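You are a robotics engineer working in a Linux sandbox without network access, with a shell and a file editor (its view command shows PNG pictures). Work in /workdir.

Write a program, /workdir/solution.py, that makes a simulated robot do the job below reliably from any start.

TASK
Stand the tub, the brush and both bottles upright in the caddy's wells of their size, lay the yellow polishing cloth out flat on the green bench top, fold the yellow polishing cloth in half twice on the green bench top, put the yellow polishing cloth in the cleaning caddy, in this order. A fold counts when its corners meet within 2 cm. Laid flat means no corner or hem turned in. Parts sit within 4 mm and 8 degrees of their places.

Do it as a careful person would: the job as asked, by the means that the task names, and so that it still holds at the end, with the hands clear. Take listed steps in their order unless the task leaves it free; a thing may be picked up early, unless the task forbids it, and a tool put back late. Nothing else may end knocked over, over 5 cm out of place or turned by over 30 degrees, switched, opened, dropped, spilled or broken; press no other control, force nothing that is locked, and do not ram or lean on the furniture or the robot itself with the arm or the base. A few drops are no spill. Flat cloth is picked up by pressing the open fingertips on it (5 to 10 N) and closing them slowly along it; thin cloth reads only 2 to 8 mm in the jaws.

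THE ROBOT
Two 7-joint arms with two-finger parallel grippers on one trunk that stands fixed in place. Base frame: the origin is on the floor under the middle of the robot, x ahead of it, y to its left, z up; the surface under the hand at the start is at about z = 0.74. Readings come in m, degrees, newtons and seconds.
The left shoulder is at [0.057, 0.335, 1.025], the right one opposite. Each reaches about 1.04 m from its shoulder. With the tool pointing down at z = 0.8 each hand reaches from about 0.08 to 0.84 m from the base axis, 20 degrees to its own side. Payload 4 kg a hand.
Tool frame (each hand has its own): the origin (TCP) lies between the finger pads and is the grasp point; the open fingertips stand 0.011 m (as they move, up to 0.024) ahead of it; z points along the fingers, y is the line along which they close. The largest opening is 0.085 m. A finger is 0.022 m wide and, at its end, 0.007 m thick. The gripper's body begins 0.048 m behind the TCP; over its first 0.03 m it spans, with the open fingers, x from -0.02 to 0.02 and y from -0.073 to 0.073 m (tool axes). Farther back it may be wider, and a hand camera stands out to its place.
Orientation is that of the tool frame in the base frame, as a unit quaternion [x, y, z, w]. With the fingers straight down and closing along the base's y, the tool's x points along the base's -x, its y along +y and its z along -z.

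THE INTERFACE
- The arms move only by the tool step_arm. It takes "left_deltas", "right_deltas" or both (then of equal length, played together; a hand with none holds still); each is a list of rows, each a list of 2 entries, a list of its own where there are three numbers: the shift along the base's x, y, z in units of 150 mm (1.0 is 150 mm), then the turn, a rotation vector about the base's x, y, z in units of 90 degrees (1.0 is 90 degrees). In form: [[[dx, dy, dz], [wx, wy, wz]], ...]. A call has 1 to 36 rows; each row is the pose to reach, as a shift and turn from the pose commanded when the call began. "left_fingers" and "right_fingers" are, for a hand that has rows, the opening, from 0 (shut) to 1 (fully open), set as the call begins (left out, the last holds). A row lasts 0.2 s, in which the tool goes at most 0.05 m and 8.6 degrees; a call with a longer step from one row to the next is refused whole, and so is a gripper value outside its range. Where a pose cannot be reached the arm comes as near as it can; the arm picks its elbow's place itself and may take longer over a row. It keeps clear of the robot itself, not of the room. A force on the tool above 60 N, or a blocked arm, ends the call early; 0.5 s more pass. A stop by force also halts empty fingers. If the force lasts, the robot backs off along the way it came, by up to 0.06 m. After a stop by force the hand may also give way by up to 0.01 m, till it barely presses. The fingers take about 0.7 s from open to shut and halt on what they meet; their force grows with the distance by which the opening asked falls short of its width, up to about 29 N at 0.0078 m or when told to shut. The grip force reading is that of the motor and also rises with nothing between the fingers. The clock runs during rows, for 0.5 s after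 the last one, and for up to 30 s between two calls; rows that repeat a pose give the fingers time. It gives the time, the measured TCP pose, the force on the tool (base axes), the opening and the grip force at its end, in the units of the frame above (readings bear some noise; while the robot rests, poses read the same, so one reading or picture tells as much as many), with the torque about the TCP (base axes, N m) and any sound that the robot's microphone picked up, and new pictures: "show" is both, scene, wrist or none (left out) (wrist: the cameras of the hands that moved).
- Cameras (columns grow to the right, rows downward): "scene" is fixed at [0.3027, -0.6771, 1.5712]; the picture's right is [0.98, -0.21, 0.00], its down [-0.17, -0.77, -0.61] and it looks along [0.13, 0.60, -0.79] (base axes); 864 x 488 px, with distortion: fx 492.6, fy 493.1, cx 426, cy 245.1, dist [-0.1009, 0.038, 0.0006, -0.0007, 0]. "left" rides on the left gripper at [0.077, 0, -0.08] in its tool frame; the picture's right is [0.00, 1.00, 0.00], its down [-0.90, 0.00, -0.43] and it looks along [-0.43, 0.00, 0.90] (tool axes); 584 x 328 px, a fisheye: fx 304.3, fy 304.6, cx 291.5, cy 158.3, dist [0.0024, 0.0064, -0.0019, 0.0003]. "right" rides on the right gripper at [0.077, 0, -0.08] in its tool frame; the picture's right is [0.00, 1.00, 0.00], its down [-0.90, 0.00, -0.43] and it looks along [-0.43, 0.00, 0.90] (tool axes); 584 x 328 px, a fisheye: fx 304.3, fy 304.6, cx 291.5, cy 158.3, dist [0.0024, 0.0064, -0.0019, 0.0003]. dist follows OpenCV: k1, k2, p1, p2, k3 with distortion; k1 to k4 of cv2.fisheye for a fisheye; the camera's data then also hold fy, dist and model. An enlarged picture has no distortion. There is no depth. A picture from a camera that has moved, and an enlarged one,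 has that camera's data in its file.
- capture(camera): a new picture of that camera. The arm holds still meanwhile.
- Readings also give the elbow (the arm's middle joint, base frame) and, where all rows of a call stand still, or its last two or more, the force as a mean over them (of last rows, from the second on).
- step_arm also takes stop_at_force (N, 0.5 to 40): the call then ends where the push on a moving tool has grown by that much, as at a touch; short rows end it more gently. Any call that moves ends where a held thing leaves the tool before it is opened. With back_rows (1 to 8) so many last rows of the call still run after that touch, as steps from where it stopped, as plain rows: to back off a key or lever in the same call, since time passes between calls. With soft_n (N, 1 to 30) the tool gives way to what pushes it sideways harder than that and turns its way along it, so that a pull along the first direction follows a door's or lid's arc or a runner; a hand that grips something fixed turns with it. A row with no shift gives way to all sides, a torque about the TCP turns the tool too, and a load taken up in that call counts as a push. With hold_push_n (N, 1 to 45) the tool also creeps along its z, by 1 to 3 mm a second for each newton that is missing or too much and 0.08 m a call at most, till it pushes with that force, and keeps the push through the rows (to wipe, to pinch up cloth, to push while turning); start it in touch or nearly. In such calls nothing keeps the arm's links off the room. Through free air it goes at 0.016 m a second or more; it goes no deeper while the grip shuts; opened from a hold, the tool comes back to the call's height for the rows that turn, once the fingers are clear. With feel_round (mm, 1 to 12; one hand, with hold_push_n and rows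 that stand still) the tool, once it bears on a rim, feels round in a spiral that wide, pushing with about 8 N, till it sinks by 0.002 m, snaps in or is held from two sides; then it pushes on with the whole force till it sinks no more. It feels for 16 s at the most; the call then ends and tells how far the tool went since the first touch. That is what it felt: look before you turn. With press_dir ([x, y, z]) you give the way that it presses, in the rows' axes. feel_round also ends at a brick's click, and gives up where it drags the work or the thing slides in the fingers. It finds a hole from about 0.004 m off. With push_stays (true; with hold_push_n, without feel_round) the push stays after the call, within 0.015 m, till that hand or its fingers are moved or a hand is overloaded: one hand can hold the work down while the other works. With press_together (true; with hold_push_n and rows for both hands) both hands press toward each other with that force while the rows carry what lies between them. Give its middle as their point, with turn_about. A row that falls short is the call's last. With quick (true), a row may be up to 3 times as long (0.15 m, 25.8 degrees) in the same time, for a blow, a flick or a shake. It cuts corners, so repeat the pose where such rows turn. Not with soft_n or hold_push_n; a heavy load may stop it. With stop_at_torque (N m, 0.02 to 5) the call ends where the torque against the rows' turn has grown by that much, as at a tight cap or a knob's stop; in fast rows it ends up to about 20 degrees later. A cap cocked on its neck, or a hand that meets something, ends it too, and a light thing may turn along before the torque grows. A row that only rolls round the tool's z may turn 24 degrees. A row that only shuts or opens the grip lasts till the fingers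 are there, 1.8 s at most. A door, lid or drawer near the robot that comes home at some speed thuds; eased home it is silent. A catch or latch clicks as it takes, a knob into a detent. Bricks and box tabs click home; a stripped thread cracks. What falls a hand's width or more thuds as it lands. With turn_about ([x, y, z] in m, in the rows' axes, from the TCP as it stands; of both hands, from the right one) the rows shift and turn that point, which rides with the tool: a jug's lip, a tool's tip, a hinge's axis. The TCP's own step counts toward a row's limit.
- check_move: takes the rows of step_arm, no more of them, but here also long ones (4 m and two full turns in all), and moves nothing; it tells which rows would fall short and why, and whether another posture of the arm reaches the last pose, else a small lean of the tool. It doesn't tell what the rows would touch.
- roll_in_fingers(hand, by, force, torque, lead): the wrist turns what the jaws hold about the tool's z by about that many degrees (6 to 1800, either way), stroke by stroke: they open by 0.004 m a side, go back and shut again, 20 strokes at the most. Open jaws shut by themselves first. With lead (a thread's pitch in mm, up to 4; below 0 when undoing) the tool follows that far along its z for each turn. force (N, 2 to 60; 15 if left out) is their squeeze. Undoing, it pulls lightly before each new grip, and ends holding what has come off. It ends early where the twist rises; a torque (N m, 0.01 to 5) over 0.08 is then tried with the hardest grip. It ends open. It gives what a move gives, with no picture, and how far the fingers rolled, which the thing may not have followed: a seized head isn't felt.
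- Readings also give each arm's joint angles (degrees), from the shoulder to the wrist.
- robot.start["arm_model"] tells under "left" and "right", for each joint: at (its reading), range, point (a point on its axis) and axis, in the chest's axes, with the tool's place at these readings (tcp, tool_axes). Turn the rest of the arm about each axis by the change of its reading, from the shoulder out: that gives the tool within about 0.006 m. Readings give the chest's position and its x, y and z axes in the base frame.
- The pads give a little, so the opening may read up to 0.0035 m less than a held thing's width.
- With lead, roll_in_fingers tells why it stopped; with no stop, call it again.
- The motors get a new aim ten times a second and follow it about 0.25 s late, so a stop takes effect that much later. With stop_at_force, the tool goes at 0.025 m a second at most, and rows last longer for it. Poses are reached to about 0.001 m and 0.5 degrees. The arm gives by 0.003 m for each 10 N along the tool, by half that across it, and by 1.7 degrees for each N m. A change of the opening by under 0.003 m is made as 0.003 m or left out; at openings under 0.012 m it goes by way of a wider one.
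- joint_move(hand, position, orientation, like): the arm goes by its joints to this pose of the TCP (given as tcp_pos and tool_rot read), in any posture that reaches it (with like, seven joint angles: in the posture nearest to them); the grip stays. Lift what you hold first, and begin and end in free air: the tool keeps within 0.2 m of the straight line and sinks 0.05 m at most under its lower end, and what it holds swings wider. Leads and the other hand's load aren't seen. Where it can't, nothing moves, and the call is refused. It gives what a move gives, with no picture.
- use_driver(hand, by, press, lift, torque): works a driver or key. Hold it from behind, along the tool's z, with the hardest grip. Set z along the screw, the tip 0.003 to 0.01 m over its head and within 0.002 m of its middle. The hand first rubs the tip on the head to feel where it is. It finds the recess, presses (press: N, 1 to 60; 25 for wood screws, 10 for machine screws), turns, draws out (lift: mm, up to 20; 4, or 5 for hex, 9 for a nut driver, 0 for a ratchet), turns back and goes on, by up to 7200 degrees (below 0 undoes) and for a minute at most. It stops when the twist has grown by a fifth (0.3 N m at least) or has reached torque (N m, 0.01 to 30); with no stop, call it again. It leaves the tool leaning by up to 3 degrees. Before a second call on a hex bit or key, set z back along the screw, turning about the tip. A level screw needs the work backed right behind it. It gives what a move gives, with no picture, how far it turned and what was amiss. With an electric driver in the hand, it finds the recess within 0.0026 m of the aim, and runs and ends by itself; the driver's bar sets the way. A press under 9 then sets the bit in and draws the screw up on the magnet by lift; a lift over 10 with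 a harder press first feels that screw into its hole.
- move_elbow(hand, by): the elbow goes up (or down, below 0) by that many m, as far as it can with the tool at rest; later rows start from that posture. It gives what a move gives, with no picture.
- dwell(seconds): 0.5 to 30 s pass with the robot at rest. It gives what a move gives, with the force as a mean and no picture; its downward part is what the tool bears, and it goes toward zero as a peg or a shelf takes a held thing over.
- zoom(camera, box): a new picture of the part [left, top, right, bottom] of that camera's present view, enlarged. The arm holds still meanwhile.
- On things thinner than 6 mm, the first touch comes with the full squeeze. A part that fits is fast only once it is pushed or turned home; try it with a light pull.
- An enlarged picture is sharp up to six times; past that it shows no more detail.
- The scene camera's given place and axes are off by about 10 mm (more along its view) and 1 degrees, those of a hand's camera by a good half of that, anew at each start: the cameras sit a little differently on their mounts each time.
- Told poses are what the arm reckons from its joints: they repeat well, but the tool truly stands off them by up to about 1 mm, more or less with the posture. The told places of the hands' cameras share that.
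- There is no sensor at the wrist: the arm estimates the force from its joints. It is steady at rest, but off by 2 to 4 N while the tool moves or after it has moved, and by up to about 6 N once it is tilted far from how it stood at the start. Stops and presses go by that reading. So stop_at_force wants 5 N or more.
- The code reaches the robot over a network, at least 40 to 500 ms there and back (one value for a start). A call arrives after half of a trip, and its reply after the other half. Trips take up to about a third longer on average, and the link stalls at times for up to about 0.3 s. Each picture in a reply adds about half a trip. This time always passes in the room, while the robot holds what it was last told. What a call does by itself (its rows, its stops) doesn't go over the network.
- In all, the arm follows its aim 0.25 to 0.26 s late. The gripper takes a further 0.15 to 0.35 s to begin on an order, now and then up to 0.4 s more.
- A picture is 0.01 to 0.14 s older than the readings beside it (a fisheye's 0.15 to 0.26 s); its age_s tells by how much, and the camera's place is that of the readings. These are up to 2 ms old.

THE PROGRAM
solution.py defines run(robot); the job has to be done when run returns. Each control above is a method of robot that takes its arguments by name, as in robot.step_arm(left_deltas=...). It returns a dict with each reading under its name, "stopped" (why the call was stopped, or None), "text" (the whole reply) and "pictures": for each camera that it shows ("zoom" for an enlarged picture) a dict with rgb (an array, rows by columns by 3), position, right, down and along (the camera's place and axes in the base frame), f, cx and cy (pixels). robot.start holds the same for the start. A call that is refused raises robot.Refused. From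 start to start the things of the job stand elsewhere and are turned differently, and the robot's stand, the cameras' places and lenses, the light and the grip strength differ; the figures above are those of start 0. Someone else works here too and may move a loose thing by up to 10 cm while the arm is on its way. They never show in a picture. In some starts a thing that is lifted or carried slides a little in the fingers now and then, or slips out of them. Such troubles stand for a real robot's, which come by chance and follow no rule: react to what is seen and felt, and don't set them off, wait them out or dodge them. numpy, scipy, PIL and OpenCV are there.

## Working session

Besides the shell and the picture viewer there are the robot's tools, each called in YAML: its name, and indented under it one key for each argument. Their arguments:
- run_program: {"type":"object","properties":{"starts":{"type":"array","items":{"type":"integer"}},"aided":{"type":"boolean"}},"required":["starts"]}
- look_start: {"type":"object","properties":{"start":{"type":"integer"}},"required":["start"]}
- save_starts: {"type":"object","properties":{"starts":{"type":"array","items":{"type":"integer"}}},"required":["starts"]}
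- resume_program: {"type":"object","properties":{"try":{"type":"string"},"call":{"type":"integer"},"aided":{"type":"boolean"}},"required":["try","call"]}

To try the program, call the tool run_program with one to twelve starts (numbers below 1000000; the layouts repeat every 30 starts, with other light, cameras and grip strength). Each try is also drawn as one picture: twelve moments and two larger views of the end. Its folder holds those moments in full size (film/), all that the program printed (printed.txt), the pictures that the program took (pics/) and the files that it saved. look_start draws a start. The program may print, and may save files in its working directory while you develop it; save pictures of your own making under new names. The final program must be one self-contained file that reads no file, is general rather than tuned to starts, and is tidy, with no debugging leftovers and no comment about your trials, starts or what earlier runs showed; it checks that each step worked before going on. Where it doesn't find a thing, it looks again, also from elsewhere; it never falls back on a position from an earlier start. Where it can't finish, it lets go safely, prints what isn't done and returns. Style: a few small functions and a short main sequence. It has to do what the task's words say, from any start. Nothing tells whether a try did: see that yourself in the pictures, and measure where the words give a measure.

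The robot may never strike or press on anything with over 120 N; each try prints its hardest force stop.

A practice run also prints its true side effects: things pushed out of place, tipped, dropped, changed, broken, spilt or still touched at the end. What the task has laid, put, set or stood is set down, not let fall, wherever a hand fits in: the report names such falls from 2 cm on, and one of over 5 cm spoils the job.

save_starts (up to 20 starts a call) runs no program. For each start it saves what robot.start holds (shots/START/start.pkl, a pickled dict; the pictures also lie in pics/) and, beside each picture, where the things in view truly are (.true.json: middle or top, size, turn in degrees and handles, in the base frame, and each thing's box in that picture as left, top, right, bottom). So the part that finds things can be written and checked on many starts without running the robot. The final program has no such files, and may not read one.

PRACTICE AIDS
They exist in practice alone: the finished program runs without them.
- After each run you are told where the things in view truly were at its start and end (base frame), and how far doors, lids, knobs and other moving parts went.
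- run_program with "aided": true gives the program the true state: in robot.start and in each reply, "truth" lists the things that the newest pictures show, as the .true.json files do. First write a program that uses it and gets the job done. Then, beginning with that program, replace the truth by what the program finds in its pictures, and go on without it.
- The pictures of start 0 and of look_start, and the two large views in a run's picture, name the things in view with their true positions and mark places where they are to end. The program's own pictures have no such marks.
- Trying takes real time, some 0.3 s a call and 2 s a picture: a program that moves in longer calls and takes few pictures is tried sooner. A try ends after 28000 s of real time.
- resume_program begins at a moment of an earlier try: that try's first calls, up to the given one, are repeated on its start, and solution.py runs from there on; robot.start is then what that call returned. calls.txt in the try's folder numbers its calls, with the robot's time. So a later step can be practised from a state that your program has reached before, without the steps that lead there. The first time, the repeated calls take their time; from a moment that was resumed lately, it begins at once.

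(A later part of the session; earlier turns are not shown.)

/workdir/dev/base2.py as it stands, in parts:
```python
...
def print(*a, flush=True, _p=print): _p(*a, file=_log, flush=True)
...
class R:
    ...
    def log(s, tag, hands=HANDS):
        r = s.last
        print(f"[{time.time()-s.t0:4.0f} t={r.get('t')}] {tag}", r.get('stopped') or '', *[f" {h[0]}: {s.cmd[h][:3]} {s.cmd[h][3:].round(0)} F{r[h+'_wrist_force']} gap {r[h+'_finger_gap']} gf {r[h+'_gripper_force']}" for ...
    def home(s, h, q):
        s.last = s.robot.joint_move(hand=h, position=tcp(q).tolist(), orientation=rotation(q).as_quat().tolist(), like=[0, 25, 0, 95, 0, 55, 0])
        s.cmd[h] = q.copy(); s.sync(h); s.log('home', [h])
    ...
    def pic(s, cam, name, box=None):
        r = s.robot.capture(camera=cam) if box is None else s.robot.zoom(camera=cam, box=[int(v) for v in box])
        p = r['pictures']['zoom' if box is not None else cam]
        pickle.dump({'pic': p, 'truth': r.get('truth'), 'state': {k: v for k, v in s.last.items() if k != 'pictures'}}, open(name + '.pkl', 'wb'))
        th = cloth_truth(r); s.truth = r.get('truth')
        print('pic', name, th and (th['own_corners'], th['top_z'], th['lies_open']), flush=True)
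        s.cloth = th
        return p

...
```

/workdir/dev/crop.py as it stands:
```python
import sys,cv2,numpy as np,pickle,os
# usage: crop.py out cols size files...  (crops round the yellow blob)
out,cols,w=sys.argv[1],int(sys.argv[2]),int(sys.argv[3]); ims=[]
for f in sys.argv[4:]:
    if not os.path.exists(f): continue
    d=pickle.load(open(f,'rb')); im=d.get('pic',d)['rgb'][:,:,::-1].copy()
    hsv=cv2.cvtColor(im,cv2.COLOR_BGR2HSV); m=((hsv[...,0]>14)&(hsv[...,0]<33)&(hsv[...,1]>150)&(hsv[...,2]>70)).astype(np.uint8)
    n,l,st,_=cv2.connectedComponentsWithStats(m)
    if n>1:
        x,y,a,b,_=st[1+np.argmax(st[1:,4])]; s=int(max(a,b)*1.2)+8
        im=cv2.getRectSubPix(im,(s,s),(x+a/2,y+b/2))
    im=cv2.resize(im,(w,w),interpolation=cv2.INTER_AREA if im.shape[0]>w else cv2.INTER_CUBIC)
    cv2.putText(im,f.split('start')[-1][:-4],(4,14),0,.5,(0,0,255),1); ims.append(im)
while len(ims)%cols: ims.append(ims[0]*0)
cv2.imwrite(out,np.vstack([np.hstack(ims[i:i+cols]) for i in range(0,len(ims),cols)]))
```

run_program:
  starts: [3,5,6,7,8,9,11,13,24,15,4,23]
  aided: true

```text
start 3: the program ran to its end; ended at 178 s after 70 calls; force stops 0; side effects: none; picture: runs/013_start3/film.png
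truly, at the start (base frame, m): cleaning caddy middle [0.553, 0.17, 0.754], turned -91.0 degrees; green swab tub middle [0.357, 0.254, 0.78], turned -90.0 degrees; blue screen spray middle [0.357, 0.124, 0.792], turned -90.0 degrees; red keyboard brush middle [0.357, 0.186, 0.78], turned -90.0 degrees; orange dropper bottle middle [0.358, 0.066, 0.779], turned -90.0 degrees; yellow polishing cloth middle [0.495, -0.237, 0.759], its own corners [[0.562, -0.26, 0.741], [0.572, -0.166, 0.741], [0.405, -0.254, 0.741], [0.491, -0.363, 0.741]], 25% lying open; green bench top top [0.63, -0.255, 0.74], turned -90.0 degrees; cleaning caddy top [0.554, 0.204, 0.744], turned -91.0 degrees; bottle tray middle [0.357, 0.166, 0.744], turned -90.0 degrees
truly, at the end (base frame, m): cleaning caddy middle [0.553, 0.17, 0.754], turned -91.0 degrees; green swab tub middle [0.357, 0.254, 0.78], turned -90.0 degrees; blue screen spray middle [0.357, 0.124, 0.792], turned -90.0 degrees; red keyboard brush middle [0.357, 0.186, 0.78], turned -90.0 degrees; orange dropper bottle middle [0.358, 0.066, 0.779], turned -90.0 degrees; yellow polishing cloth middle [0.535, 0.211, 0.748], its own corners [[0.631, 0.145, 0.758], [0.606, 0.15, 0.749], [0.592, 0.135, 0.748], [0.613, 0.136, 0.749]], 29% lying open; green bench top top [0.63, -0.255, 0.74], turned -90.0 degrees; cleaning caddy top [0.554, 0.204, 0.744], turned -91.0 degrees; bottle tray middle [0.357, 0.166, 0.744], turned -90.0 degrees

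start 5: the program ran to its end; ended at 154 s after 60 calls; force stops 0; side effects: none; picture: runs/013_start5/film.png
truly, at the start (base frame, m): cleaning caddy middle [0.555, 0.17, 0.754], turned -90.0 degrees; green swab tub middle [0.361, 0.256, 0.78], turned -90.0 degrees; blue screen spray middle [0.361, 0.126, 0.792], turned -90.0 degrees; red keyboard brush middle [0.361, 0.188, 0.78], turned -90.0 degrees; orange dropper bottle middle [0.36, 0.068, 0.779], turned -90.0 degrees; yellow polishing cloth middle [0.495, -0.237, 0.759], its own corners [[0.562, -0.26, 0.741], [0.572, -0.166, 0.741], [0.405, -0.254, 0.741], [0.491, -0.363, 0.741]], 25% lying open; green bench top top [0.63, -0.255, 0.74], turned -90.0 degrees; cleaning caddy top [0.555, 0.204, 0.744], turned -90.0 degrees; bottle tray middle [0.361, 0.168, 0.744], turned -90.0 degrees
truly, at the end (base frame, m): cleaning caddy middle [0.555, 0.17, 0.754], turned -90.0 degrees; green swab tub middle [0.361, 0.256, 0.78], turned -90.0 degrees; blue screen spray middle [0.361, 0.126, 0.792], turned -90.0 degrees; red keyboard brush middle [0.361, 0.188, 0.78], turned -90.0 degrees; orange dropper bottle middle [0.36, 0.068, 0.779], turned -90.0 degrees; yellow polishing cloth middle [0.538, 0.213, 0.75], its own corners [[0.618, 0.142, 0.745], [0.588, 0.15, 0.748], [0.59, 0.119, 0.745], [0.58, 0.127, 0.747]], 27% lying open; green bench top top [0.63, -0.255, 0.74], turned -90.0 degrees; cleaning caddy top [0.555, 0.204, 0.744], turned -90.0 degrees; bottle tray middle [0.361, 0.168, 0.744], turned -90.0 degrees

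start 6: the program ran to its end; ended at 128 s after 52 calls; force stops 0; side effects: none; picture: runs/013_start6/film.png
truly, at the start (base frame, m): cleaning caddy middle [0.549, 0.18, 0.754], turned -90.0 degrees; green swab tub middle [0.351, 0.28, 0.78], turned -88.0 degrees; blue screen spray middle [0.355, 0.15, 0.792], turned -88.0 degrees; red keyboard brush middle [0.353, 0.212, 0.78], turned -88.0 degrees; orange dropper bottle middle [0.357, 0.092, 0.779], turned -88.0 degrees; yellow polishing cloth middle [0.495, -0.237, 0.759], its own corners [[0.562, -0.26, 0.741], [0.572, -0.166, 0.741], [0.405, -0.254, 0.741], [0.491, -0.363, 0.741]], 25% lying open; green bench top top [0.63, -0.255, 0.74], turned -90.0 degrees; cleaning caddy top [0.549, 0.214, 0.744], turned -90.0 degrees; bottle tray middle [0.354, 0.192, 0.744], turned -88.0 degrees
truly, at the end (base frame, m): cleaning caddy middle [0.549, 0.18, 0.754], turned -90.0 degrees; green swab tub middle [0.351, 0.28, 0.78], turned -88.0 degrees; blue screen spray middle [0.355, 0.15, 0.792], turned -88.0 degrees; red keyboard brush middle [0.353, 0.212, 0.78], turned -88.0 degrees; orange dropper bottle middle [0.357, 0.092, 0.779], turned -88.0 degrees; yellow polishing cloth middle [0.487, -0.174, 0.742], its own corners [[0.352, -0.012, 0.741], [0.637, -0.023, 0.741], [0.639, -0.332, 0.741], [0.339, -0.327, 0.742]], 95% lying open; green bench top top [0.63, -0.255, 0.74], turned -90.0 degrees; cleaning caddy top [0.549, 0.214, 0.744], turned -90.0 degrees; bottle tray middle [0.354, 0.192, 0.744], turned -88.0 degrees

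start 7: the program ran to its end; ended at 140 s after 50 calls; force stops 0; side effects: none; picture: runs/013_start7/film.png
truly, at the start (base frame, m): cleaning caddy middle [0.44, 0.168, 0.754], turned -88.0 degrees; green swab tub middle [0.268, 0.258, 0.78], turned -90.0 degrees; blue screen spray middle [0.268, 0.128, 0.792], turned -90.0 degrees; red keyboard brush middle [0.268, 0.19, 0.78], turned -90.0 degrees; orange dropper bottle middle [0.268, 0.07, 0.779], turned -90.0 degrees; yellow polishing cloth middle [0.395, -0.237, 0.759], its own corners [[0.462, -0.26, 0.741], [0.472, -0.166, 0.741], [0.305, -0.254, 0.741], [0.391, -0.363, 0.741]], 25% lying open; green bench top top [0.53, -0.255, 0.74], turned -90.0 degrees; cleaning caddy top [0.439, 0.202, 0.744], turned -88.0 degrees; bottle tray middle [0.268, 0.17, 0.744], turned -90.0 degrees
truly, at the end (base frame, m): cleaning caddy middle [0.44, 0.168, 0.754], turned -88.0 degrees; green swab tub middle [0.268, 0.258, 0.78], turned -90.0 degrees; blue screen spray middle [0.268, 0.128, 0.792], turned -90.0 degrees; red keyboard brush middle [0.268, 0.19, 0.78], turned -90.0 degrees; orange dropper bottle middle [0.268, 0.07, 0.779], turned -90.0 degrees; yellow polishing cloth middle [0.476, -0.09, 0.755], its own corners [[0.492, -0.099, 0.741], [0.537, -0.104, 0.741], [0.582, -0.098, 0.745], [0.488, -0.129, 0.741]], 25% lying open; green bench top top [0.53, -0.255, 0.74], turned -90.0 degrees; cleaning caddy top [0.439, 0.202, 0.744], turned -88.0 degrees; bottle tray middle [0.268, 0.17, 0.744], turned -90.0 degrees

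start 8: the program ran to its end; ended at 137 s after 49 calls; force stops 0; side effects: none; picture: runs/013_start8/film.png
truly, at the start (base frame, m): cleaning caddy middle [0.6, 0.162, 0.754], turned -90.0 degrees; green swab tub middle [0.403, 0.246, 0.78], turned -90.0 degrees; blue screen spray middle [0.404, 0.116, 0.792], turned -90.0 degrees; red keyboard brush middle [0.404, 0.178, 0.78], turned -90.0 degrees; orange dropper bottle middle [0.405, 0.058, 0.779], turned -90.0 degrees; yellow polishing cloth middle [0.545, -0.237, 0.759], its own corners [[0.612, -0.26, 0.741], [0.622, -0.166, 0.741], [0.455, -0.254, 0.741], [0.541, -0.363, 0.741]], 25% lying open; green bench top top [0.68, -0.255, 0.74], turned -90.0 degrees; cleaning caddy top [0.6, 0.196, 0.744], turned -90.0 degrees; bottle tray middle [0.404, 0.158, 0.744], turned -90.0 degrees
truly, at the end (base frame, m): cleaning caddy middle [0.6, 0.162, 0.754], turned -90.0 degrees; green swab tub middle [0.403, 0.246, 0.78], turned -90.0 degrees; blue screen spray middle [0.404, 0.116, 0.792], turned -90.0 degrees; red keyboard brush middle [0.404, 0.178, 0.78], turned -90.0 degrees; orange dropper bottle middle [0.405, 0.058, 0.779], turned -90.0 degrees; yellow polishing cloth middle [0.564, -0.222, 0.743], its own corners [[0.7, -0.047, 0.741], [0.394, -0.084, 0.741], [0.433, -0.396, 0.741], [0.664, -0.348, 0.748]], 92% lying open; green bench top top [0.68, -0.255, 0.74], turned -90.0 degrees; cleaning caddy top [0.6, 0.196, 0.744], turned -90.0 degrees; bottle tray middle [0.404, 0.158, 0.744], turned -90.0 degrees

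start 9: the program ran to its end; ended at 143 s after 52 calls; force stops 0; side effects: none; picture: runs/013_start9/film.png
truly, at the start (base frame, m): cleaning caddy middle [0.502, 0.157, 0.754], turned -88.0 degrees; green swab tub middle [0.311, 0.287, 0.78], turned -88.0 degrees; blue screen spray middle [0.315, 0.157, 0.792], turned -88.0 degrees; red keyboard brush middle [0.313, 0.219, 0.78], turned -88.0 degrees; orange dropper bottle middle [0.317, 0.099, 0.779], turned -88.0 degrees; yellow polishing cloth middle [0.445, -0.237, 0.759], its own corners [[0.512, -0.26, 0.741], [0.522, -0.166, 0.741], [0.355, -0.254, 0.741], [0.441, -0.363, 0.741]], 25% lying open; green bench top top [0.58, -0.255, 0.74], turned -90.0 degrees; cleaning caddy top [0.501, 0.191, 0.744], turned -88.0 degrees; bottle tray middle [0.314, 0.199, 0.744], turned -88.0 degrees
truly, at the end (base frame, m): cleaning caddy middle [0.502, 0.157, 0.754], turned -88.0 degrees; green swab tub middle [0.311, 0.287, 0.78], turned -88.0 degrees; blue screen spray middle [0.315, 0.157, 0.792], turned -88.0 degrees; red keyboard brush middle [0.313, 0.219, 0.78], turned -88.0 degrees; orange dropper bottle middle [0.317, 0.099, 0.779], turned -88.0 degrees; yellow polishing cloth middle [0.552, -0.236, 0.743], its own corners [[0.685, -0.06, 0.741], [0.377, -0.107, 0.741], [0.425, -0.415, 0.741], [0.64, -0.354, 0.743]], 92% lying open; green bench top top [0.58, -0.255, 0.74], turned -90.0 degrees; cleaning caddy top [0.501, 0.191, 0.744], turned -88.0 degrees; bottle tray middle [0.314, 0.199, 0.744], turned -88.0 degrees

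start 11: the program ran to its end; ended at 125 s after 52 calls; force stops 0; side effects: none; picture: runs/013_start11/film.png
truly, at the start (base frame, m): cleaning caddy middle [0.555, 0.22, 0.754], turned -90.0 degrees; green swab tub middle [0.363, 0.331, 0.78], turned -90.0 degrees; blue screen spray middle [0.362, 0.201, 0.792], turned -90.0 degrees; red keyboard brush middle [0.363, 0.263, 0.78], turned -90.0 degrees; orange dropper bottle middle [0.362, 0.143, 0.779], turned -90.0 degrees; yellow polishing cloth middle [0.495, -0.187, 0.759], its own corners [[0.562, -0.21, 0.741], [0.572, -0.116, 0.741], [0.405, -0.204, 0.741], [0.491, -0.313, 0.741]], 25% lying open; green bench top top [0.63, -0.205, 0.74], turned -90.0 degrees; cleaning caddy top [0.555, 0.254, 0.744], turned -90.0 degrees; bottle tray middle [0.362, 0.243, 0.744], turned -90.0 degrees
truly, at the end (base frame, m): cleaning caddy middle [0.555, 0.22, 0.754], turned -90.0 degrees; green swab tub middle [0.363, 0.331, 0.78], turned -90.0 degrees; blue screen spray middle [0.362, 0.201, 0.792], turned -90.0 degrees; red keyboard brush middle [0.363, 0.263, 0.78], turned -90.0 degrees; orange dropper bottle middle [0.362, 0.143, 0.779], turned -90.0 degrees; yellow polishing cloth middle [0.513, -0.138, 0.743], its own corners [[0.654, 0.023, 0.741], [0.362, 0.014, 0.741], [0.372, -0.301, 0.741], [0.642, -0.29, 0.746]], 93% lying open; green bench top top [0.63, -0.205, 0.74], turned -90.0 degrees; cleaning caddy top [0.555, 0.254, 0.744], turned -90.0 degrees; bottle tray middle [0.362, 0.243, 0.744], turned -90.0 degrees

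start 13: the program ran to its end; ended at 129 s after 50 calls; force stops 0; side effects: none; picture: runs/013_start13/film.png
truly, at the start (base frame, m): cleaning caddy middle [0.495, 0.158, 0.754], turned -91.0 degrees; green swab tub middle [0.308, 0.288, 0.78], turned -90.0 degrees; blue screen spray middle [0.309, 0.158, 0.792], turned -90.0 degrees; red keyboard brush middle [0.308, 0.22, 0.78], turned -90.0 degrees; orange dropper bottle middle [0.309, 0.1, 0.779], turned -90.0 degrees; yellow polishing cloth middle [0.445, -0.237, 0.759], its own corners [[0.512, -0.26, 0.741], [0.522, -0.166, 0.741], [0.355, -0.254, 0.741], [0.441, -0.363, 0.741]], 25% lying open; green bench top top [0.58, -0.255, 0.74], turned -90.0 degrees; cleaning caddy top [0.496, 0.192, 0.744], turned -91.0 degrees; bottle tray middle [0.308, 0.2, 0.744], turned -90.0 degrees
truly, at the end (base frame, m): cleaning caddy middle [0.495, 0.158, 0.754], turned -91.0 degrees; green swab tub middle [0.308, 0.288, 0.78], turned -90.0 degrees; blue screen spray middle [0.309, 0.158, 0.792], turned -90.0 degrees; red keyboard brush middle [0.308, 0.22, 0.78], turned -90.0 degrees; orange dropper bottle middle [0.309, 0.1, 0.779], turned -90.0 degrees; yellow polishing cloth middle [0.462, -0.133, 0.75], its own corners [[0.553, -0.162, 0.749], [0.566, -0.124, 0.75], [0.532, -0.232, 0.741], [0.533, -0.198, 0.742]], 30% lying open; green bench top top [0.58, -0.255, 0.74], turned -90.0 degrees; cleaning caddy top [0.496, 0.192, 0.744], turned -91.0 degrees; bottle tray middle [0.308, 0.2, 0.744], turned -90.0 degrees

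start 24: the program ran to its end; ended at 125 s after 50 calls; force stops 0; side effects: none; picture: runs/013_start24/film.png
truly, at the start (base frame, m): cleaning caddy middle [0.54, 0.059, 0.754], turned -89.0 degrees; green swab tub middle [0.352, 0.177, 0.78], turned -89.0 degrees; blue screen spray middle [0.354, 0.047, 0.792], turned -89.0 degrees; red keyboard brush middle [0.353, 0.109, 0.78], turned -89.0 degrees; orange dropper bottle middle [0.355, -0.011, 0.779], turned -89.0 degrees; yellow polishing cloth middle [0.495, -0.337, 0.759], its own corners [[0.562, -0.36, 0.741], [0.572, -0.266, 0.741], [0.405, -0.354, 0.741], [0.491, -0.463, 0.741]], 25% lying open; green bench top top [0.63, -0.355, 0.74], turned -90.0 degrees; cleaning caddy top [0.54, 0.093, 0.744], turned -89.0 degrees; bottle tray middle [0.353, 0.089, 0.744], turned -89.0 degrees
truly, at the end (base frame, m): cleaning caddy middle [0.54, 0.059, 0.754], turned -89.0 degrees; green swab tub middle [0.352, 0.177, 0.78], turned -89.0 degrees; blue screen spray middle [0.354, 0.047, 0.792], turned -89.0 degrees; red keyboard brush middle [0.353, 0.109, 0.78], turned -89.0 degrees; orange dropper bottle middle [0.355, -0.011, 0.779], turned -89.0 degrees; yellow polishing cloth middle [0.48, -0.197, 0.752], its own corners [[0.555, -0.219, 0.741], [0.546, -0.155, 0.741], [0.576, -0.184, 0.741], [0.534, -0.222, 0.754]], 24% lying open; green bench top top [0.63, -0.355, 0.74], turned -90.0 degrees; cleaning caddy top [0.54, 0.093, 0.744], turned -89.0 degrees; bottle tray middle [0.353, 0.089, 0.744], turned -89.0 degrees

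start 15: the program ran to its end; ended at 133 s after 50 calls; force stops 0; side effects: none; picture: runs/013_start15/film.png
truly, at the start (base frame, m): cleaning caddy middle [0.499, 0.114, 0.754], turned -90.0 degrees; green swab tub middle [0.324, 0.199, 0.78], turned -91.0 degrees; blue screen spray middle [0.32, 0.069, 0.792], turned -91.0 degrees; red keyboard brush middle [0.322, 0.131, 0.78], turned -91.0 degrees; orange dropper bottle middle [0.319, 0.011, 0.779], turned -91.0 degrees; yellow polishing cloth middle [0.445, -0.287, 0.759], its own corners [[0.512, -0.31, 0.741], [0.522, -0.216, 0.741], [0.355, -0.304, 0.741], [0.441, -0.413, 0.741]], 25% lying open; green bench top top [0.58, -0.305, 0.74], turned -90.0 degrees; cleaning caddy top [0.5, 0.148, 0.744], turned -90.0 degrees; bottle tray middle [0.321, 0.111, 0.744], turned -91.0 degrees
truly, at the end (base frame, m): cleaning caddy middle [0.499, 0.114, 0.754], turned -90.0 degrees; green swab tub middle [0.324, 0.199, 0.78], turned -91.0 degrees; blue screen spray middle [0.32, 0.069, 0.792], turned -91.0 degrees; red keyboard brush middle [0.322, 0.131, 0.78], turned -91.0 degrees; orange dropper bottle middle [0.319, 0.011, 0.779], turned -91.0 degrees; yellow polishing cloth middle [0.455, -0.188, 0.75], its own corners [[0.573, -0.187, 0.745], [0.545, -0.217, 0.745], [0.476, -0.296, 0.741], [0.534, -0.265, 0.741]], 30% lying open; green bench top top [0.58, -0.305, 0.74], turned -90.0 degrees; cleaning caddy top [0.5, 0.148, 0.744], turned -90.0 degrees; bottle tray middle [0.321, 0.111, 0.744], turned -91.0 degrees

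start 4: the program ran to its end; ended at 159 s after 60 calls; force stops 0; side effects: none; picture: runs/013_start4/film.png
truly, at the start (base frame, m): cleaning caddy middle [0.44, 0.063, 0.754], turned -92.0 degrees; green swab tub middle [0.258, 0.167, 0.78], turned -92.0 degrees; blue screen spray middle [0.252, 0.037, 0.792], turned -92.0 degrees; red keyboard brush middle [0.255, 0.099, 0.78], turned -92.0 degrees; orange dropper bottle middle [0.25, -0.021, 0.779], turned -92.0 degrees; yellow polishing cloth middle [0.395, -0.337, 0.759], its own corners [[0.462, -0.36, 0.741], [0.472, -0.266, 0.741], [0.305, -0.354, 0.741], [0.391, -0.463, 0.741]], 25% lying open; green bench top top [0.53, -0.355, 0.74], turned -90.0 degrees; cleaning caddy top [0.441, 0.097, 0.744], turned -92.0 degrees; bottle tray middle [0.254, 0.079, 0.744], turned -92.0 degrees
truly, at the end (base frame, m): cleaning caddy middle [0.44, 0.063, 0.754], turned -92.0 degrees; green swab tub middle [0.258, 0.167, 0.78], turned -92.0 degrees; blue screen spray middle [0.252, 0.037, 0.792], turned -92.0 degrees; red keyboard brush middle [0.255, 0.099, 0.78], turned -92.0 degrees; orange dropper bottle middle [0.25, -0.021, 0.779], turned -92.0 degrees; yellow polishing cloth middle [0.428, 0.098, 0.749], its own corners [[0.509, 0.03, 0.749], [0.491, 0.045, 0.747], [0.492, 0.011, 0.745], [0.487, 0.02, 0.748]], 27% lying open; green bench top top [0.53, -0.355, 0.74], turned -90.0 degrees; cleaning caddy top [0.441, 0.097, 0.744], turned -92.0 degrees; bottle tray middle [0.254, 0.079, 0.744], turned -92.0 degrees

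start 23: the program ran to its end; ended at 119 s after 49 calls; force stops 0; side effects: none; picture: runs/013_start23/film.png
truly, at the start (base frame, m): cleaning caddy middle [0.505, 0.27, 0.754], turned -90.0 degrees; green swab tub middle [0.331, 0.367, 0.78], turned -91.0 degrees; blue screen spray middle [0.329, 0.237, 0.792], turned -91.0 degrees; red keyboard brush middle [0.33, 0.299, 0.78], turned -91.0 degrees; orange dropper bottle middle [0.327, 0.179, 0.779], turned -91.0 degrees; yellow polishing cloth middle [0.445, -0.137, 0.759], its own corners [[0.512, -0.16, 0.741], [0.522, -0.066, 0.741], [0.355, -0.154, 0.741], [0.441, -0.263, 0.741]], 25% lying open; green bench top top [0.58, -0.155, 0.74], turned -90.0 degrees; cleaning caddy top [0.505, 0.304, 0.744], turned -90.0 degrees; bottle tray middle [0.33, 0.279, 0.744], turned -91.0 degrees
truly, at the end (base frame, m): cleaning caddy middle [0.505, 0.27, 0.754], turned -90.0 degrees; green swab tub middle [0.331, 0.367, 0.78], turned -91.0 degrees; blue screen spray middle [0.329, 0.237, 0.792], turned -91.0 degrees; red keyboard brush middle [0.33, 0.299, 0.78], turned -91.0 degrees; orange dropper bottle middle [0.327, 0.179, 0.779], turned -91.0 degrees; yellow polishing cloth middle [0.442, -0.047, 0.747], its own corners [[0.529, -0.11, 0.745], [0.486, -0.129, 0.743], [0.479, -0.14, 0.744], [0.51, -0.133, 0.742]], 28% lying open; green bench top top [0.58, -0.155, 0.74], turned -90.0 degrees; cleaning caddy top [0.505, 0.304, 0.744], turned -90.0 degrees; bottle tray middle [0.33, 0.279, 0.744], turned -91.0 degrees
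```

```bash
cd /workdir; cat > dev/res.sh <<'E'
#!/bin/bash
for d in $(ls -d runs/$1_start* | sort -t t -k3 -n); do echo "== ${d#*start}"; grep -h "RESULT\|SHORT\|stopped in\|Error" $d/log.txt | grep -v TEXT | sed 's/^RESULT //' | tr -s ' ' | cut -c1-${2:-170}; done
E
chmod +x dev/res.sh; dev/res.sh 013
```

```text
== 3
(1, 0, 'a', 0.07, 7, 0)
[ 75 t=30.4] stretch stopped in row 4 (left hand): the force on the tool changed by as much as was asked; the commanded pose now lies on the row's line, as far along as t
 flat? 0.66 0.772 [0.3119 0.1936 0.246 0.1683] [0.75 0.741 0.743 0.741]
 flat? 0.98 0.759 [0.309 0.2939 0.3063 0.3047] [0.753 0.759 0.741 0.741]
 flat? 0.98 0.758 [0.316 0.3061 0.3081 0.299 ] [0.749 0.742 0.744 0.741]
fold1 (0.0029, 0.0029) [ 0.007 -0.035 0. ] [ 0.005 -0.002 0. ] 0.759
fold2 (0.0036, 0.004) 0.0287 [ 0.0175 0.0025 0.0035 -0.0055 0.0045 -0.0015 -0.0035 0.0015 -0.0005 -0.0085 -0.0085 -0.0015] 0.759
end (0.0053, 0.004) 0.0415 [ 0.0205 0.0035 0.007 -0.0045 0.0085 -0.002 -0.0185 -0.0065 -0.003 0.0025 -0.0055 -0.002 ] 0.77
== 4
(1, 1, 'a', 0.05, 20, 0)
[ 84 t=34.1] stretch stopped in row 7 (right hand): the force on the tool changed by as much as was asked; the commanded pose now lies on the row's line, as far along as 
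 flat? 0.66 0.78 [0.3136 0.2269 0.2554 0.1451] [0.744 0.742 0.742 0.741]
 flat? 0.99 0.758 [0.3114 0.3057 0.3081 0.3115] [0.749 0.758 0.741 0.741]
fold1 (0.0028, 0.0024) [ 0.004 -0.005 0.002] [ 0.02 -0.024 0. ] 0.756
SHORT left [ 0.4942 -0.1699 0.7541 91.9448 0.4202 -0.8843] [ 0.4932 -0.1679 0.7422 91.9448 0.0906 -0.5657]
SHORT right [ 0.5011 -0.2896 0.7544 -88.2172 0.7279 0.0924] [ 0.4952 -0.2897 0.7437 -88.2172 -0.0848 0.2418]
fold2 (0.0024, 0.0053) 0.0274 [ 0.0072 -0.0008 -0.001 -0.0048 0.0132 0.002 0.0112 -0.0088 -0.001 -0.0138 -0.0038 0. ] 0.764
end (0.0038, 0.0038) 0.0341 [ 0.0142 0.0035 0.0018 -0.0038 0.0185 -0.0002 -0.0028 -0.0155 -0.0022 -0.0078 -0.0065 0.0008] 0.769
== 5
(1, 1, 'a', 0.08, 12, 0)
[ 70 t=31.8] stretch stopped in row 7 (right hand): the force on the tool changed by as much as was asked; the commanded pose now lies on the row's line, as far along as 
 flat? 0.71 0.768 [0.3154 0.1962 0.269 0.1879] [0.741 0.747 0.742 0.741]
 flat? 0.99 0.749 [0.312 0.311 0.309 0.311] [0.741 0.743 0.741 0.741]
SHORT left [ 0.3594 -0.2661 0.925 -0.0921 0. -20. ] [ 0.3464 -0.1925 0.9258 -0.1146 -0.1166 -2.0623]
SHORT right [ 0.6406 -0.2659 0.925 0.0225 0. -20. ] [ 0.629 -0.2033 0.9254 0. 0. -4.9293]
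fold1 (0.0029, 0.0029) [-0.007 0.003 -0.002] [-0.005 0.012 -0.009] 0.758
SHORT left [ 0.4981 -0.0576 0.754 90.3242 0.4867 -0.1607] [ 0.4943 -0.0571 0.7446 90.1621 -0.0812 0.0809]
SHORT right [ 0.4984 -0.1793 0.7548 -89.5951 0.4853 0.1637] [ 0.4938 -0.1811 0.7473 -89.5951 -0.162 -0.0006]
fold2 (0.0024, 0.0035) 0.024 [ 0.0138 0.0085 -0.0003 -0.0032 -0.0055 -0.0003 -0.0012 -0.0045 0.0007 -0.0092 0.0015 -0.0003] 0.758
end (0.0024, 0.0024) 0.0409 [ 0.024 0.0075 -0.0012 -0.006 0.0155 0.0018 -0.004 -0.0155 -0.0012 -0.014 -0.0075 0.0008] 0.773
== 6
(1, 2, 's', 0.04, 7, 0)
[ 74 t=32.6] stretch stopped in row 7 (left hand): the force on the tool changed by as much as was asked; the commanded pose now lies on the row's line, as far along as t
 flat? 0.73 0.773 [0.3141 0.2243 0.2784 0.1465] [0.745 0.743 0.743 0.741]
 flat? 0.96 0.759 [0.3154 0.2833 0.308 0.3 ] [0.742 0.759 0.741 0.743]
 flat? 0.95 0.759 [0.317 0.287 0.3067 0.3051] [0.741 0.741 0.741 0.741]
 flat? 0.95 0.757 [0.3153 0.2852 0.309 0.3 ] [0.741 0.741 0.741 0.742]
== 7
(1, 3, 's', 0.04, 7, 4)
[ 88 t=37.0] stretch stopped in row 9 (left hand): the force on the tool changed by as much as was asked; the commanded pose now lies on the row's line, as far along as t
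 flat? 0.7 0.777 [0.3144 0.2242 0.2791 0.1508] [0.743 0.741 0.742 0.741]
 flat? 0.99 0.751 [0.3084 0.3074 0.3073 0.3093] [0.75 0.744 0.741 0.741]
fold1 (0.0029, 0.0029) [ 0.005 -0.002 0.002] [ 0.015 -0.016 0.001] 0.756
[ 339 t=122.9] held stopped in row 1 (right hand): the held thing left the tool; the commanded pose is now the measured one l: [ 0.4875 -0.0568 0.7495] [92. -0. 0.] F[0.2
fold2 (0.0029, 0.0) 0.0991 [-0.0327 0.0085 -0.001 0.0123 0.0035 -0.001 0.0573 0.0095 0.003 -0.0367 -0.0215 -0.001 ] 0.789
== 8
(-1, 0, 's', 0.05, 7, 0)
[ 80 t=34.4] stretch stopped in row 7 (right hand): the force on the tool changed by as much as was asked; the commanded pose now lies on the row's line, as far along as 
 flat? 0.82 0.767 [0.2823 0.2827 0.2864 0.1661] [0.741 0.741 0.755 0.741]
 flat? 0.89 0.764 [0.299 0.3033 0.3101 0.2283] [0.741 0.743 0.741 0.745]
 flat? 0.95 0.757 [0.2864 0.2971 0.309 0.2667] [0.741 0.743 0.741 0.741]
 flat? 0.92 0.765 [0.3031 0.3082 0.3144 0.2359] [0.741 0.741 0.741 0.748]
== 9
(-1, 1, 's', 0.05, 7, 4)
[ 104 t=37.4] stretch stopped in row 8 (left hand): the force on the tool changed by as much as was asked; the commanded pose now lies on the row's line, as far along as 
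 flat? 0.8 0.77 [0.2585 0.2857 0.2922 0.1115] [0.741 0.741 0.741 0.741]
 flat? 0.78 0.77 [0.2528 0.2922 0.227 0.1467] [0.741 0.742 0.741 0.741]
 flat? 0.88 0.767 [0.2673 0.3097 0.2085 0.2336] [0.741 0.743 0.741 0.741]
 flat? 0.92 0.761 [0.2974 0.3116 0.3117 0.2235] [0.741 0.741 0.741 0.743]
== 11
(-1, 2, 'a', 0.07, 4, 0)
[ 69 t=33.0] stretch stopped in row 9 (right hand): the force on the tool changed by as much as was asked; the commanded pose now lies on the row's line, as far along as 
 flat? 0.94 0.762 [0.3152 0.2786 0.2966 0.2956] [0.741 0.741 0.742 0.742]
 flat? 0.94 0.766 [0.3133 0.294 0.309 0.278 ] [0.741 0.742 0.747 0.745]
 flat? 0.98 0.756 [0.315 0.2891 0.309 0.289 ] [0.741 0.741 0.742 0.744]
 flat? 0.93 0.771 [0.3132 0.2921 0.3152 0.2702] [0.741 0.741 0.741 0.746]
== 13
(-1, 3, 'a', 0.031, 7, 0)
[ 82 t=32.5] stretch stopped in row 6 (left hand): the force on the tool changed by as much as was asked; the commanded pose now lies on the row's line, as far along as t
 flat? 0.8 0.769 [0.314 0.2756 0.2844 0.1754] [0.741 0.741 0.741 0.742]
 flat? 0.99 0.75 [0.312 0.306 0.314 0.309] [0.741 0.742 0.741 0.742]
SHORT left [ 0.3616 -0.278 0.925 0.0857 0. -20. ] [ 0.3761 -0.1949 0.9116 -0.1146 -0.1148 -0.2291]
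SHORT right [ 0.6384 -0.278 0.925 -0.4872 0. -20. ] [ 0.6529 -0.1948 0.9256 -0.1146 0.1146 -0.0001]
fold1 (0.0024, 0.0024) [-0.001 -0.023 0. ] [ 0.002 -0.003 0.002] 0.766
fold2 (0.0032, 0.0021) 0.1136 [ 0.007 0.017 0.0035 0.02 0.055 0.0045 -0.014 -0.053 -0.0045 -0.013 -0.019 -0.0035] 0.768
== 15
(-1, 3, 's', 0.04, 7, 4)
[ 83 t=33.1] stretch stopped in row 9 (right hand): the force on the tool changed by as much as was asked; the commanded pose now lies on the row's line, as far along as 
 flat? 0.85 0.762 [0.314 0.288 0.2777 0.1675] [0.741 0.741 0.741 0.744]
 flat? 0.98 0.756 [0.3045 0.3073 0.3123 0.3117] [0.741 0.741 0.741 0.746]
SHORT left [ 0.3596 -0.3223 0.925 -0.2848 0. -20. ] [ 0.3881 -0.2527 0.8808 2.5206 -0.1145 -0.0025]
SHORT right [ 0.6404 -0.3217 0.925 -0.0558 0. -20. ] [ 0.6676 -0.241 0.8843 2.0624 -0.3519 0.452 ]
fold1 (0.003, 0.003) [ 0.002 0.001 -0.001] [-0.001 0.032 0. ] 0.761
fold2 (0.0037, 0.0019) 0.146 [ 0.041 0.0542 0.002 0.013 0.0242 0.002 -0.056 -0.0547 -0.002 0.002 -0.0238 -0.002 ] 0.771
== 23
(-1, 0, 's', 0.04, 7, 8)
[ 85 t=32.5] stretch stopped in row 6 (right hand): the force on the tool changed by as much as was asked; the commanded pose now lies on the row's line, as far along as 
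 flat? 0.75 0.773 [0.3147 0.2391 0.2832 0.1938] [0.741 0.741 0.743 0.741]
 flat? 0.98 0.753 [0.312 0.305 0.311 0.304] [0.741 0.742 0.749 0.743]
fold1 (0.0028, 0.0028) [ 0. -0.006 0.007] [-0.006 -0.004 0.004] 0.754
fold2 (0.0032, 0.0024) 0.0583 [ 0.028 0.018 0.0015 -0.015 -0.001 -0.0005 -0.022 -0.012 0.0005 0.009 -0.005 -0.0015] 0.77
== 24
(1, 3, 's', 0.05, 7, 4)
SHORT left [ 0.5533 -0.278 0.7551 -67.7324 5.6554 -14.0692] [ 0.5512 -0.2768 0.7463 -67.7324 5.3408 -13.6806]
[ 73 t=30.4] stretch stopped in row 8 (left hand): the force on the tool changed by as much as was asked; the commanded pose now lies on the row's line, as far along as t
 flat? 0.69 0.774 [0.3144 0.2334 0.2592 0.1573] [0.742 0.743 0.742 0.741]
 flat? 0.99 0.75 [0.307 0.301 0.3121 0.31 ] [0.75 0.741 0.741 0.741]
fold1 (0.0024, 0.0032) [-0.007 0.005 0. ] [-0.036 0.033 0. ] 0.755
fold2 (0.0028, 0.0) 0.0693 [ 0.0022 -0.024 -0.0032 -0.0068 0.04 -0.0032 0.0232 0.011 -0.0032 -0.0188 -0.027 0.0098] 0.779
```

```bash
cd /workdir; python3 dev/crop.py pics/v.png 8 170 $(for s in 3 4 5 7 24 13 15 23; do echo runs/013_start$s/pass2.pkl; done; for s in 3 4 5 7 24 13 15 23; do echo runs/013_start$s/fold1.pkl; done;  for s in 3 4 5 7 24 13 15 23; do echo runs/013_start$s/fold2.pkl; done; echo runs/013_start{3,4,5}/end.pkl runs/013_start{6,8,9,11}/pass4.pkl runs/013_start5/pass1.pkl); grep -n -B3 -A1 "SHORT left \[ 0.3594" runs/013_start5/log.txt | cut -c1-420;  grep -h TEXT runs/013_start{13,15}/log.txt | grep -v "hold\|push" | cut -c1-330 | head -8
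```

```text
   TEXT ["stopped in row 6 (left hand): the force on the tool changed by as much as was asked; the commanded pose now lies on the row's line, as far along as the tool got"]
   TEXT ['left hand out of reach, approached as far as the arm can: row 8 (row 8: the arm would meet the other arm; short by 0.014 m and 0.0 degrees)']
   TEXT ["stopped in row 9 (right hand): the force on the tool changed by as much as was asked; the commanded pose now lies on the row's line, as far along as the tool got"]
   TEXT ['left hand out of reach, approached as far as the arm can: row 6 (row 6: the arm would meet the other arm; short by 0.004 m and 0.0 degrees)']
```

View /workdir/pics/v.png

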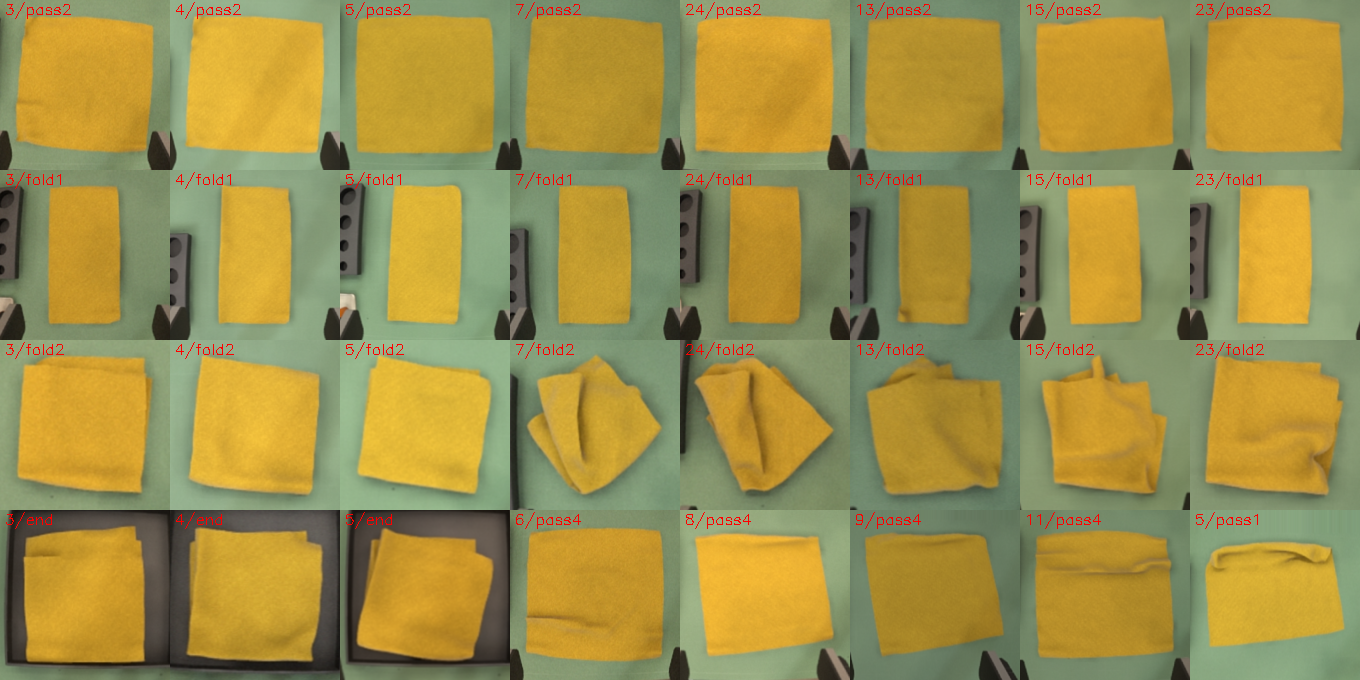

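```bash
cd /workdir; python3 - <<'E'
import pickle
d=pickle.load(open('runs/013_start24/fold1.pkl','rb')); print({k:(v if k!='rgb' else v.shape) for k,v in d['pic'].items()})
E
cat > dev/top.py <<'E'
import sys,cv2,numpy as np,pickle,os
# usage: top.py out cols size files...  (top view of the bench round the cloth, true corners marked)
def project(p,P):
    q=(np.asarray(P,float)-p['position'])@np.array([p['right'],p['down'],p['along']]).T
    a=q[...,:2]/q[...,2:]; r=np.linalg.norm(a,axis=-1,keepdims=True)+1e-12; k=p.get('dist')
    if k is not None and len(k)==4:
        t=np.arctan(r); a=a/r*t*(1+k[0]*t**2+k[1]*t**4+k[2]*t**6+k[3]*t**8)
    elif k is not None: a=a*(1+k[0]*r**2+k[1]*r**4)
    return a*[p['f'],p.get('fy',p['f'])]+[p['cx'],p['cy']]
if __name__=='__main__':
    out,cols,w=sys.argv[1],int(sys.argv[2]),int(sys.argv[3]); ims=[]
    for f in sys.argv[4:]:
        if not os.path.exists(f): continue
        d=pickle.load(open(f,'rb')); p=d['pic']; th=[t for t in d['truth'] if 'own_corners' in t][0]
        C=np.array(th['own_corners']); B=np.array(th['corners'])[:,:2]; c=(B.max(0)+B.min(0))/2; s=(B.max(0)-B.min(0)).max()+.06
        g=(np.arange(w)-w/2)/w*s; X,Y=np.meshgrid(c[0]-g,c[1]-g,indexing='ij')
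        uv=project(p,np.dstack([X,Y,X*0+.743])).astype(np.float32)
        im=cv2.remap(p['rgb'][:,:,::-1],uv[...,0],uv[...,1],cv2.INTER_CUBIC)
        l=cv2.cvtColor(im,cv2.COLOR_BGR2GRAY).astype(np.float32); im=np.clip(im+1.5*(cv2.GaussianBlur(l,(0,0),1.5)-cv2.GaussianBlur(l,(0,0),10))[...,None],0,255).astype(np.uint8)
        for k,q in enumerate(C):
            u=tuple(int(v) for v in ((c-q[:2])/s*w+w/2)[::-1]); cv2.circle(im,u,2,(255,0,0),-1); cv2.putText(im,str(k),(u[0]+3,u[1]+(12 if k%2 else -3)),0,.4,(255,0,0),1)
        cv2.putText(im,f.split('start')[-1][:-4],(4,14),0,.5,(0,0,255),1); ims.append(im)
    while len(ims)%cols: ims.append(ims[0]*0)
    cv2.imwrite(out,np.vstack([np.hstack(ims[i:i+cols]) for i in range(0,len(ims),cols)]))
E
python3 dev/top.py pics/v.png 4 330 runs/013_start24/pass2.pkl runs/013_start4/pass2.pkl runs/013_start7/pass2.pkl runs/013_start3/pass3.pkl runs/013_start{24,4,7,3}/fold1.pkl runs/013_start{3,4,5}/fold2.pkl runs/013_start24/pass1.pkl
```

```text
{'position': array([ 0.4607, -0.2479,  1.1685]), 'right': array([-4.e-04, -1.e+00,  4.e-04]), 'down': array([-1.e+00,  4.e-04,  7.e-04]), 'along': array([-7.e-04, -4.e-04, -1.e+00]), 'f': 304.3, 'cx': 291.5, 'cy': 158.3, 'fy': 304.6, 'dist': array([ 0.0024,  0.0064, -0.0019,  0.0003]), 'model': 'fisheye', 'age_s': 0.194, 'rgb': (328, 584, 3)}
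```

View /workdir/pics/v.png

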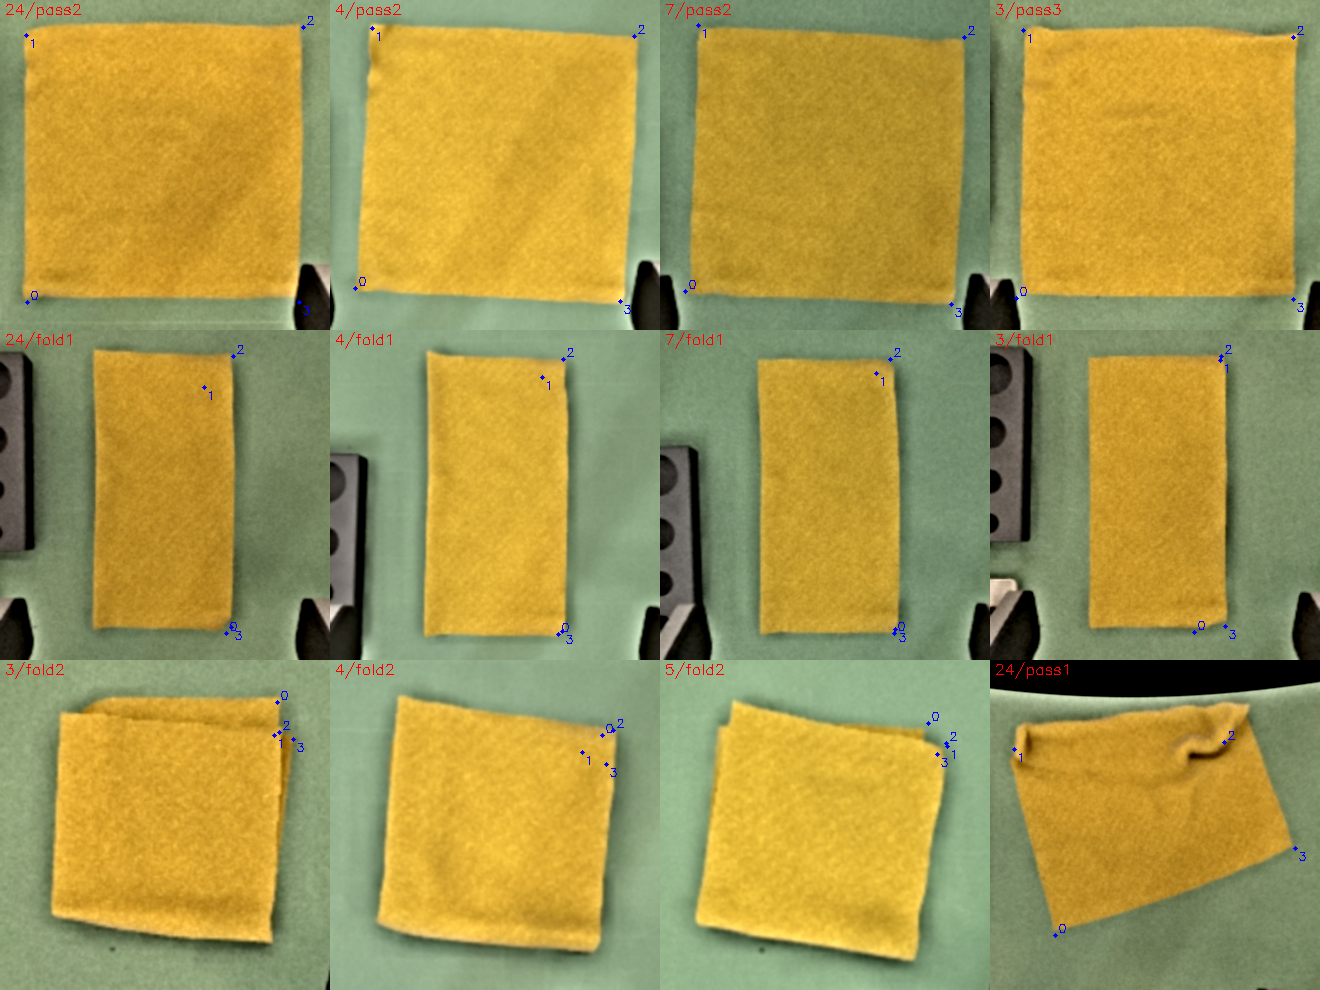

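```bash
cd /workdir
python3 - <<'E'
import sys; sys.path.insert(0,'dev')
import pickle,cv2,numpy as np
from top import project
d=pickle.load(open('runs/013_start5/heap.pkl','rb')); print(d['pic']['position'])
s=pickle.load(open('shots/0/start.pkl','rb')); s=s.get('start',s)
print([ (j['range']) for j in s['arm_model']['right']['joints']] if 'joints' in s['arm_model']['right'] else s['arm_model']['right'])
E
ls runs/00[4-7]*/*.pkl | head -20; python3 dev/top.py pics/v.png 2 500 runs/013_start5/heap.pkl runs/013_start9/pass1.pkl
```

```text
[ 0.4943 -0.2357  1.2695]
{'at': [0.82, 32.0, -34.06, 79.78, 18.04, 73.65, 144.29], 'range': [[-175.0, 175.0], [-126.0, 126.0], [-175.0, 175.0], [2.0, 145.0], [-175.0, 175.0], [-117.0, 117.0], [-175.0, 175.0]], 'point': [[0.06, -0.33, -0.1284], [0.0601, -0.3354, 0.0], [0.1716, -0.3402, 0.1784], [0.28, -0.3333, 0.3587], [0.4389, -0.2109, 0.3019], [0.5212, -0.1512, 0.2721], [0.5211, -0.1511, 0.1046]], 'axis': [[0.0, 0.0, 1.0], [-0.0143, 0.9999, 0.0], [-0.5298, -0.0076, -0.8481], [-0.4867, 0.8216, 0.2968], [-0.7775, -0.5623, 0.2816], [-0.5861, 0.8102, -0.0004], [-0.0001, 0.0004, 1.0]], 'slides': [False, False, False, False, False, False, False], 'tcp': [0.5211, -0.1512, -0.0374], 'tool_axes': [[-1.0, -0.0031, -0.0001], [-0.0031, 1.0, -0.0004], [0.0001, -0.0004, -1.0]]}
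runs/004_start0/a.pkl
runs/004_start0/b.pkl
runs/004_start0/c.pkl
runs/004_start0/d.pkl
runs/004_start0/e.pkl
runs/004_start0/f.pkl
runs/005_start3/a.pkl
runs/005_start5/a.pkl
runs/005_start6/a.pkl
runs/005_start6/b.pkl
runs/005_start6/c.pkl
runs/005_start6/d.pkl
runs/005_start6/e.pkl
runs/005_start6/f.pkl
runs/005_start6/g.pkl
runs/006_start3/a.pkl
runs/006_start3/d.pkl
runs/006_start3/e.pkl
runs/006_start3/f.pkl
runs/006_start3/g.pkl
```

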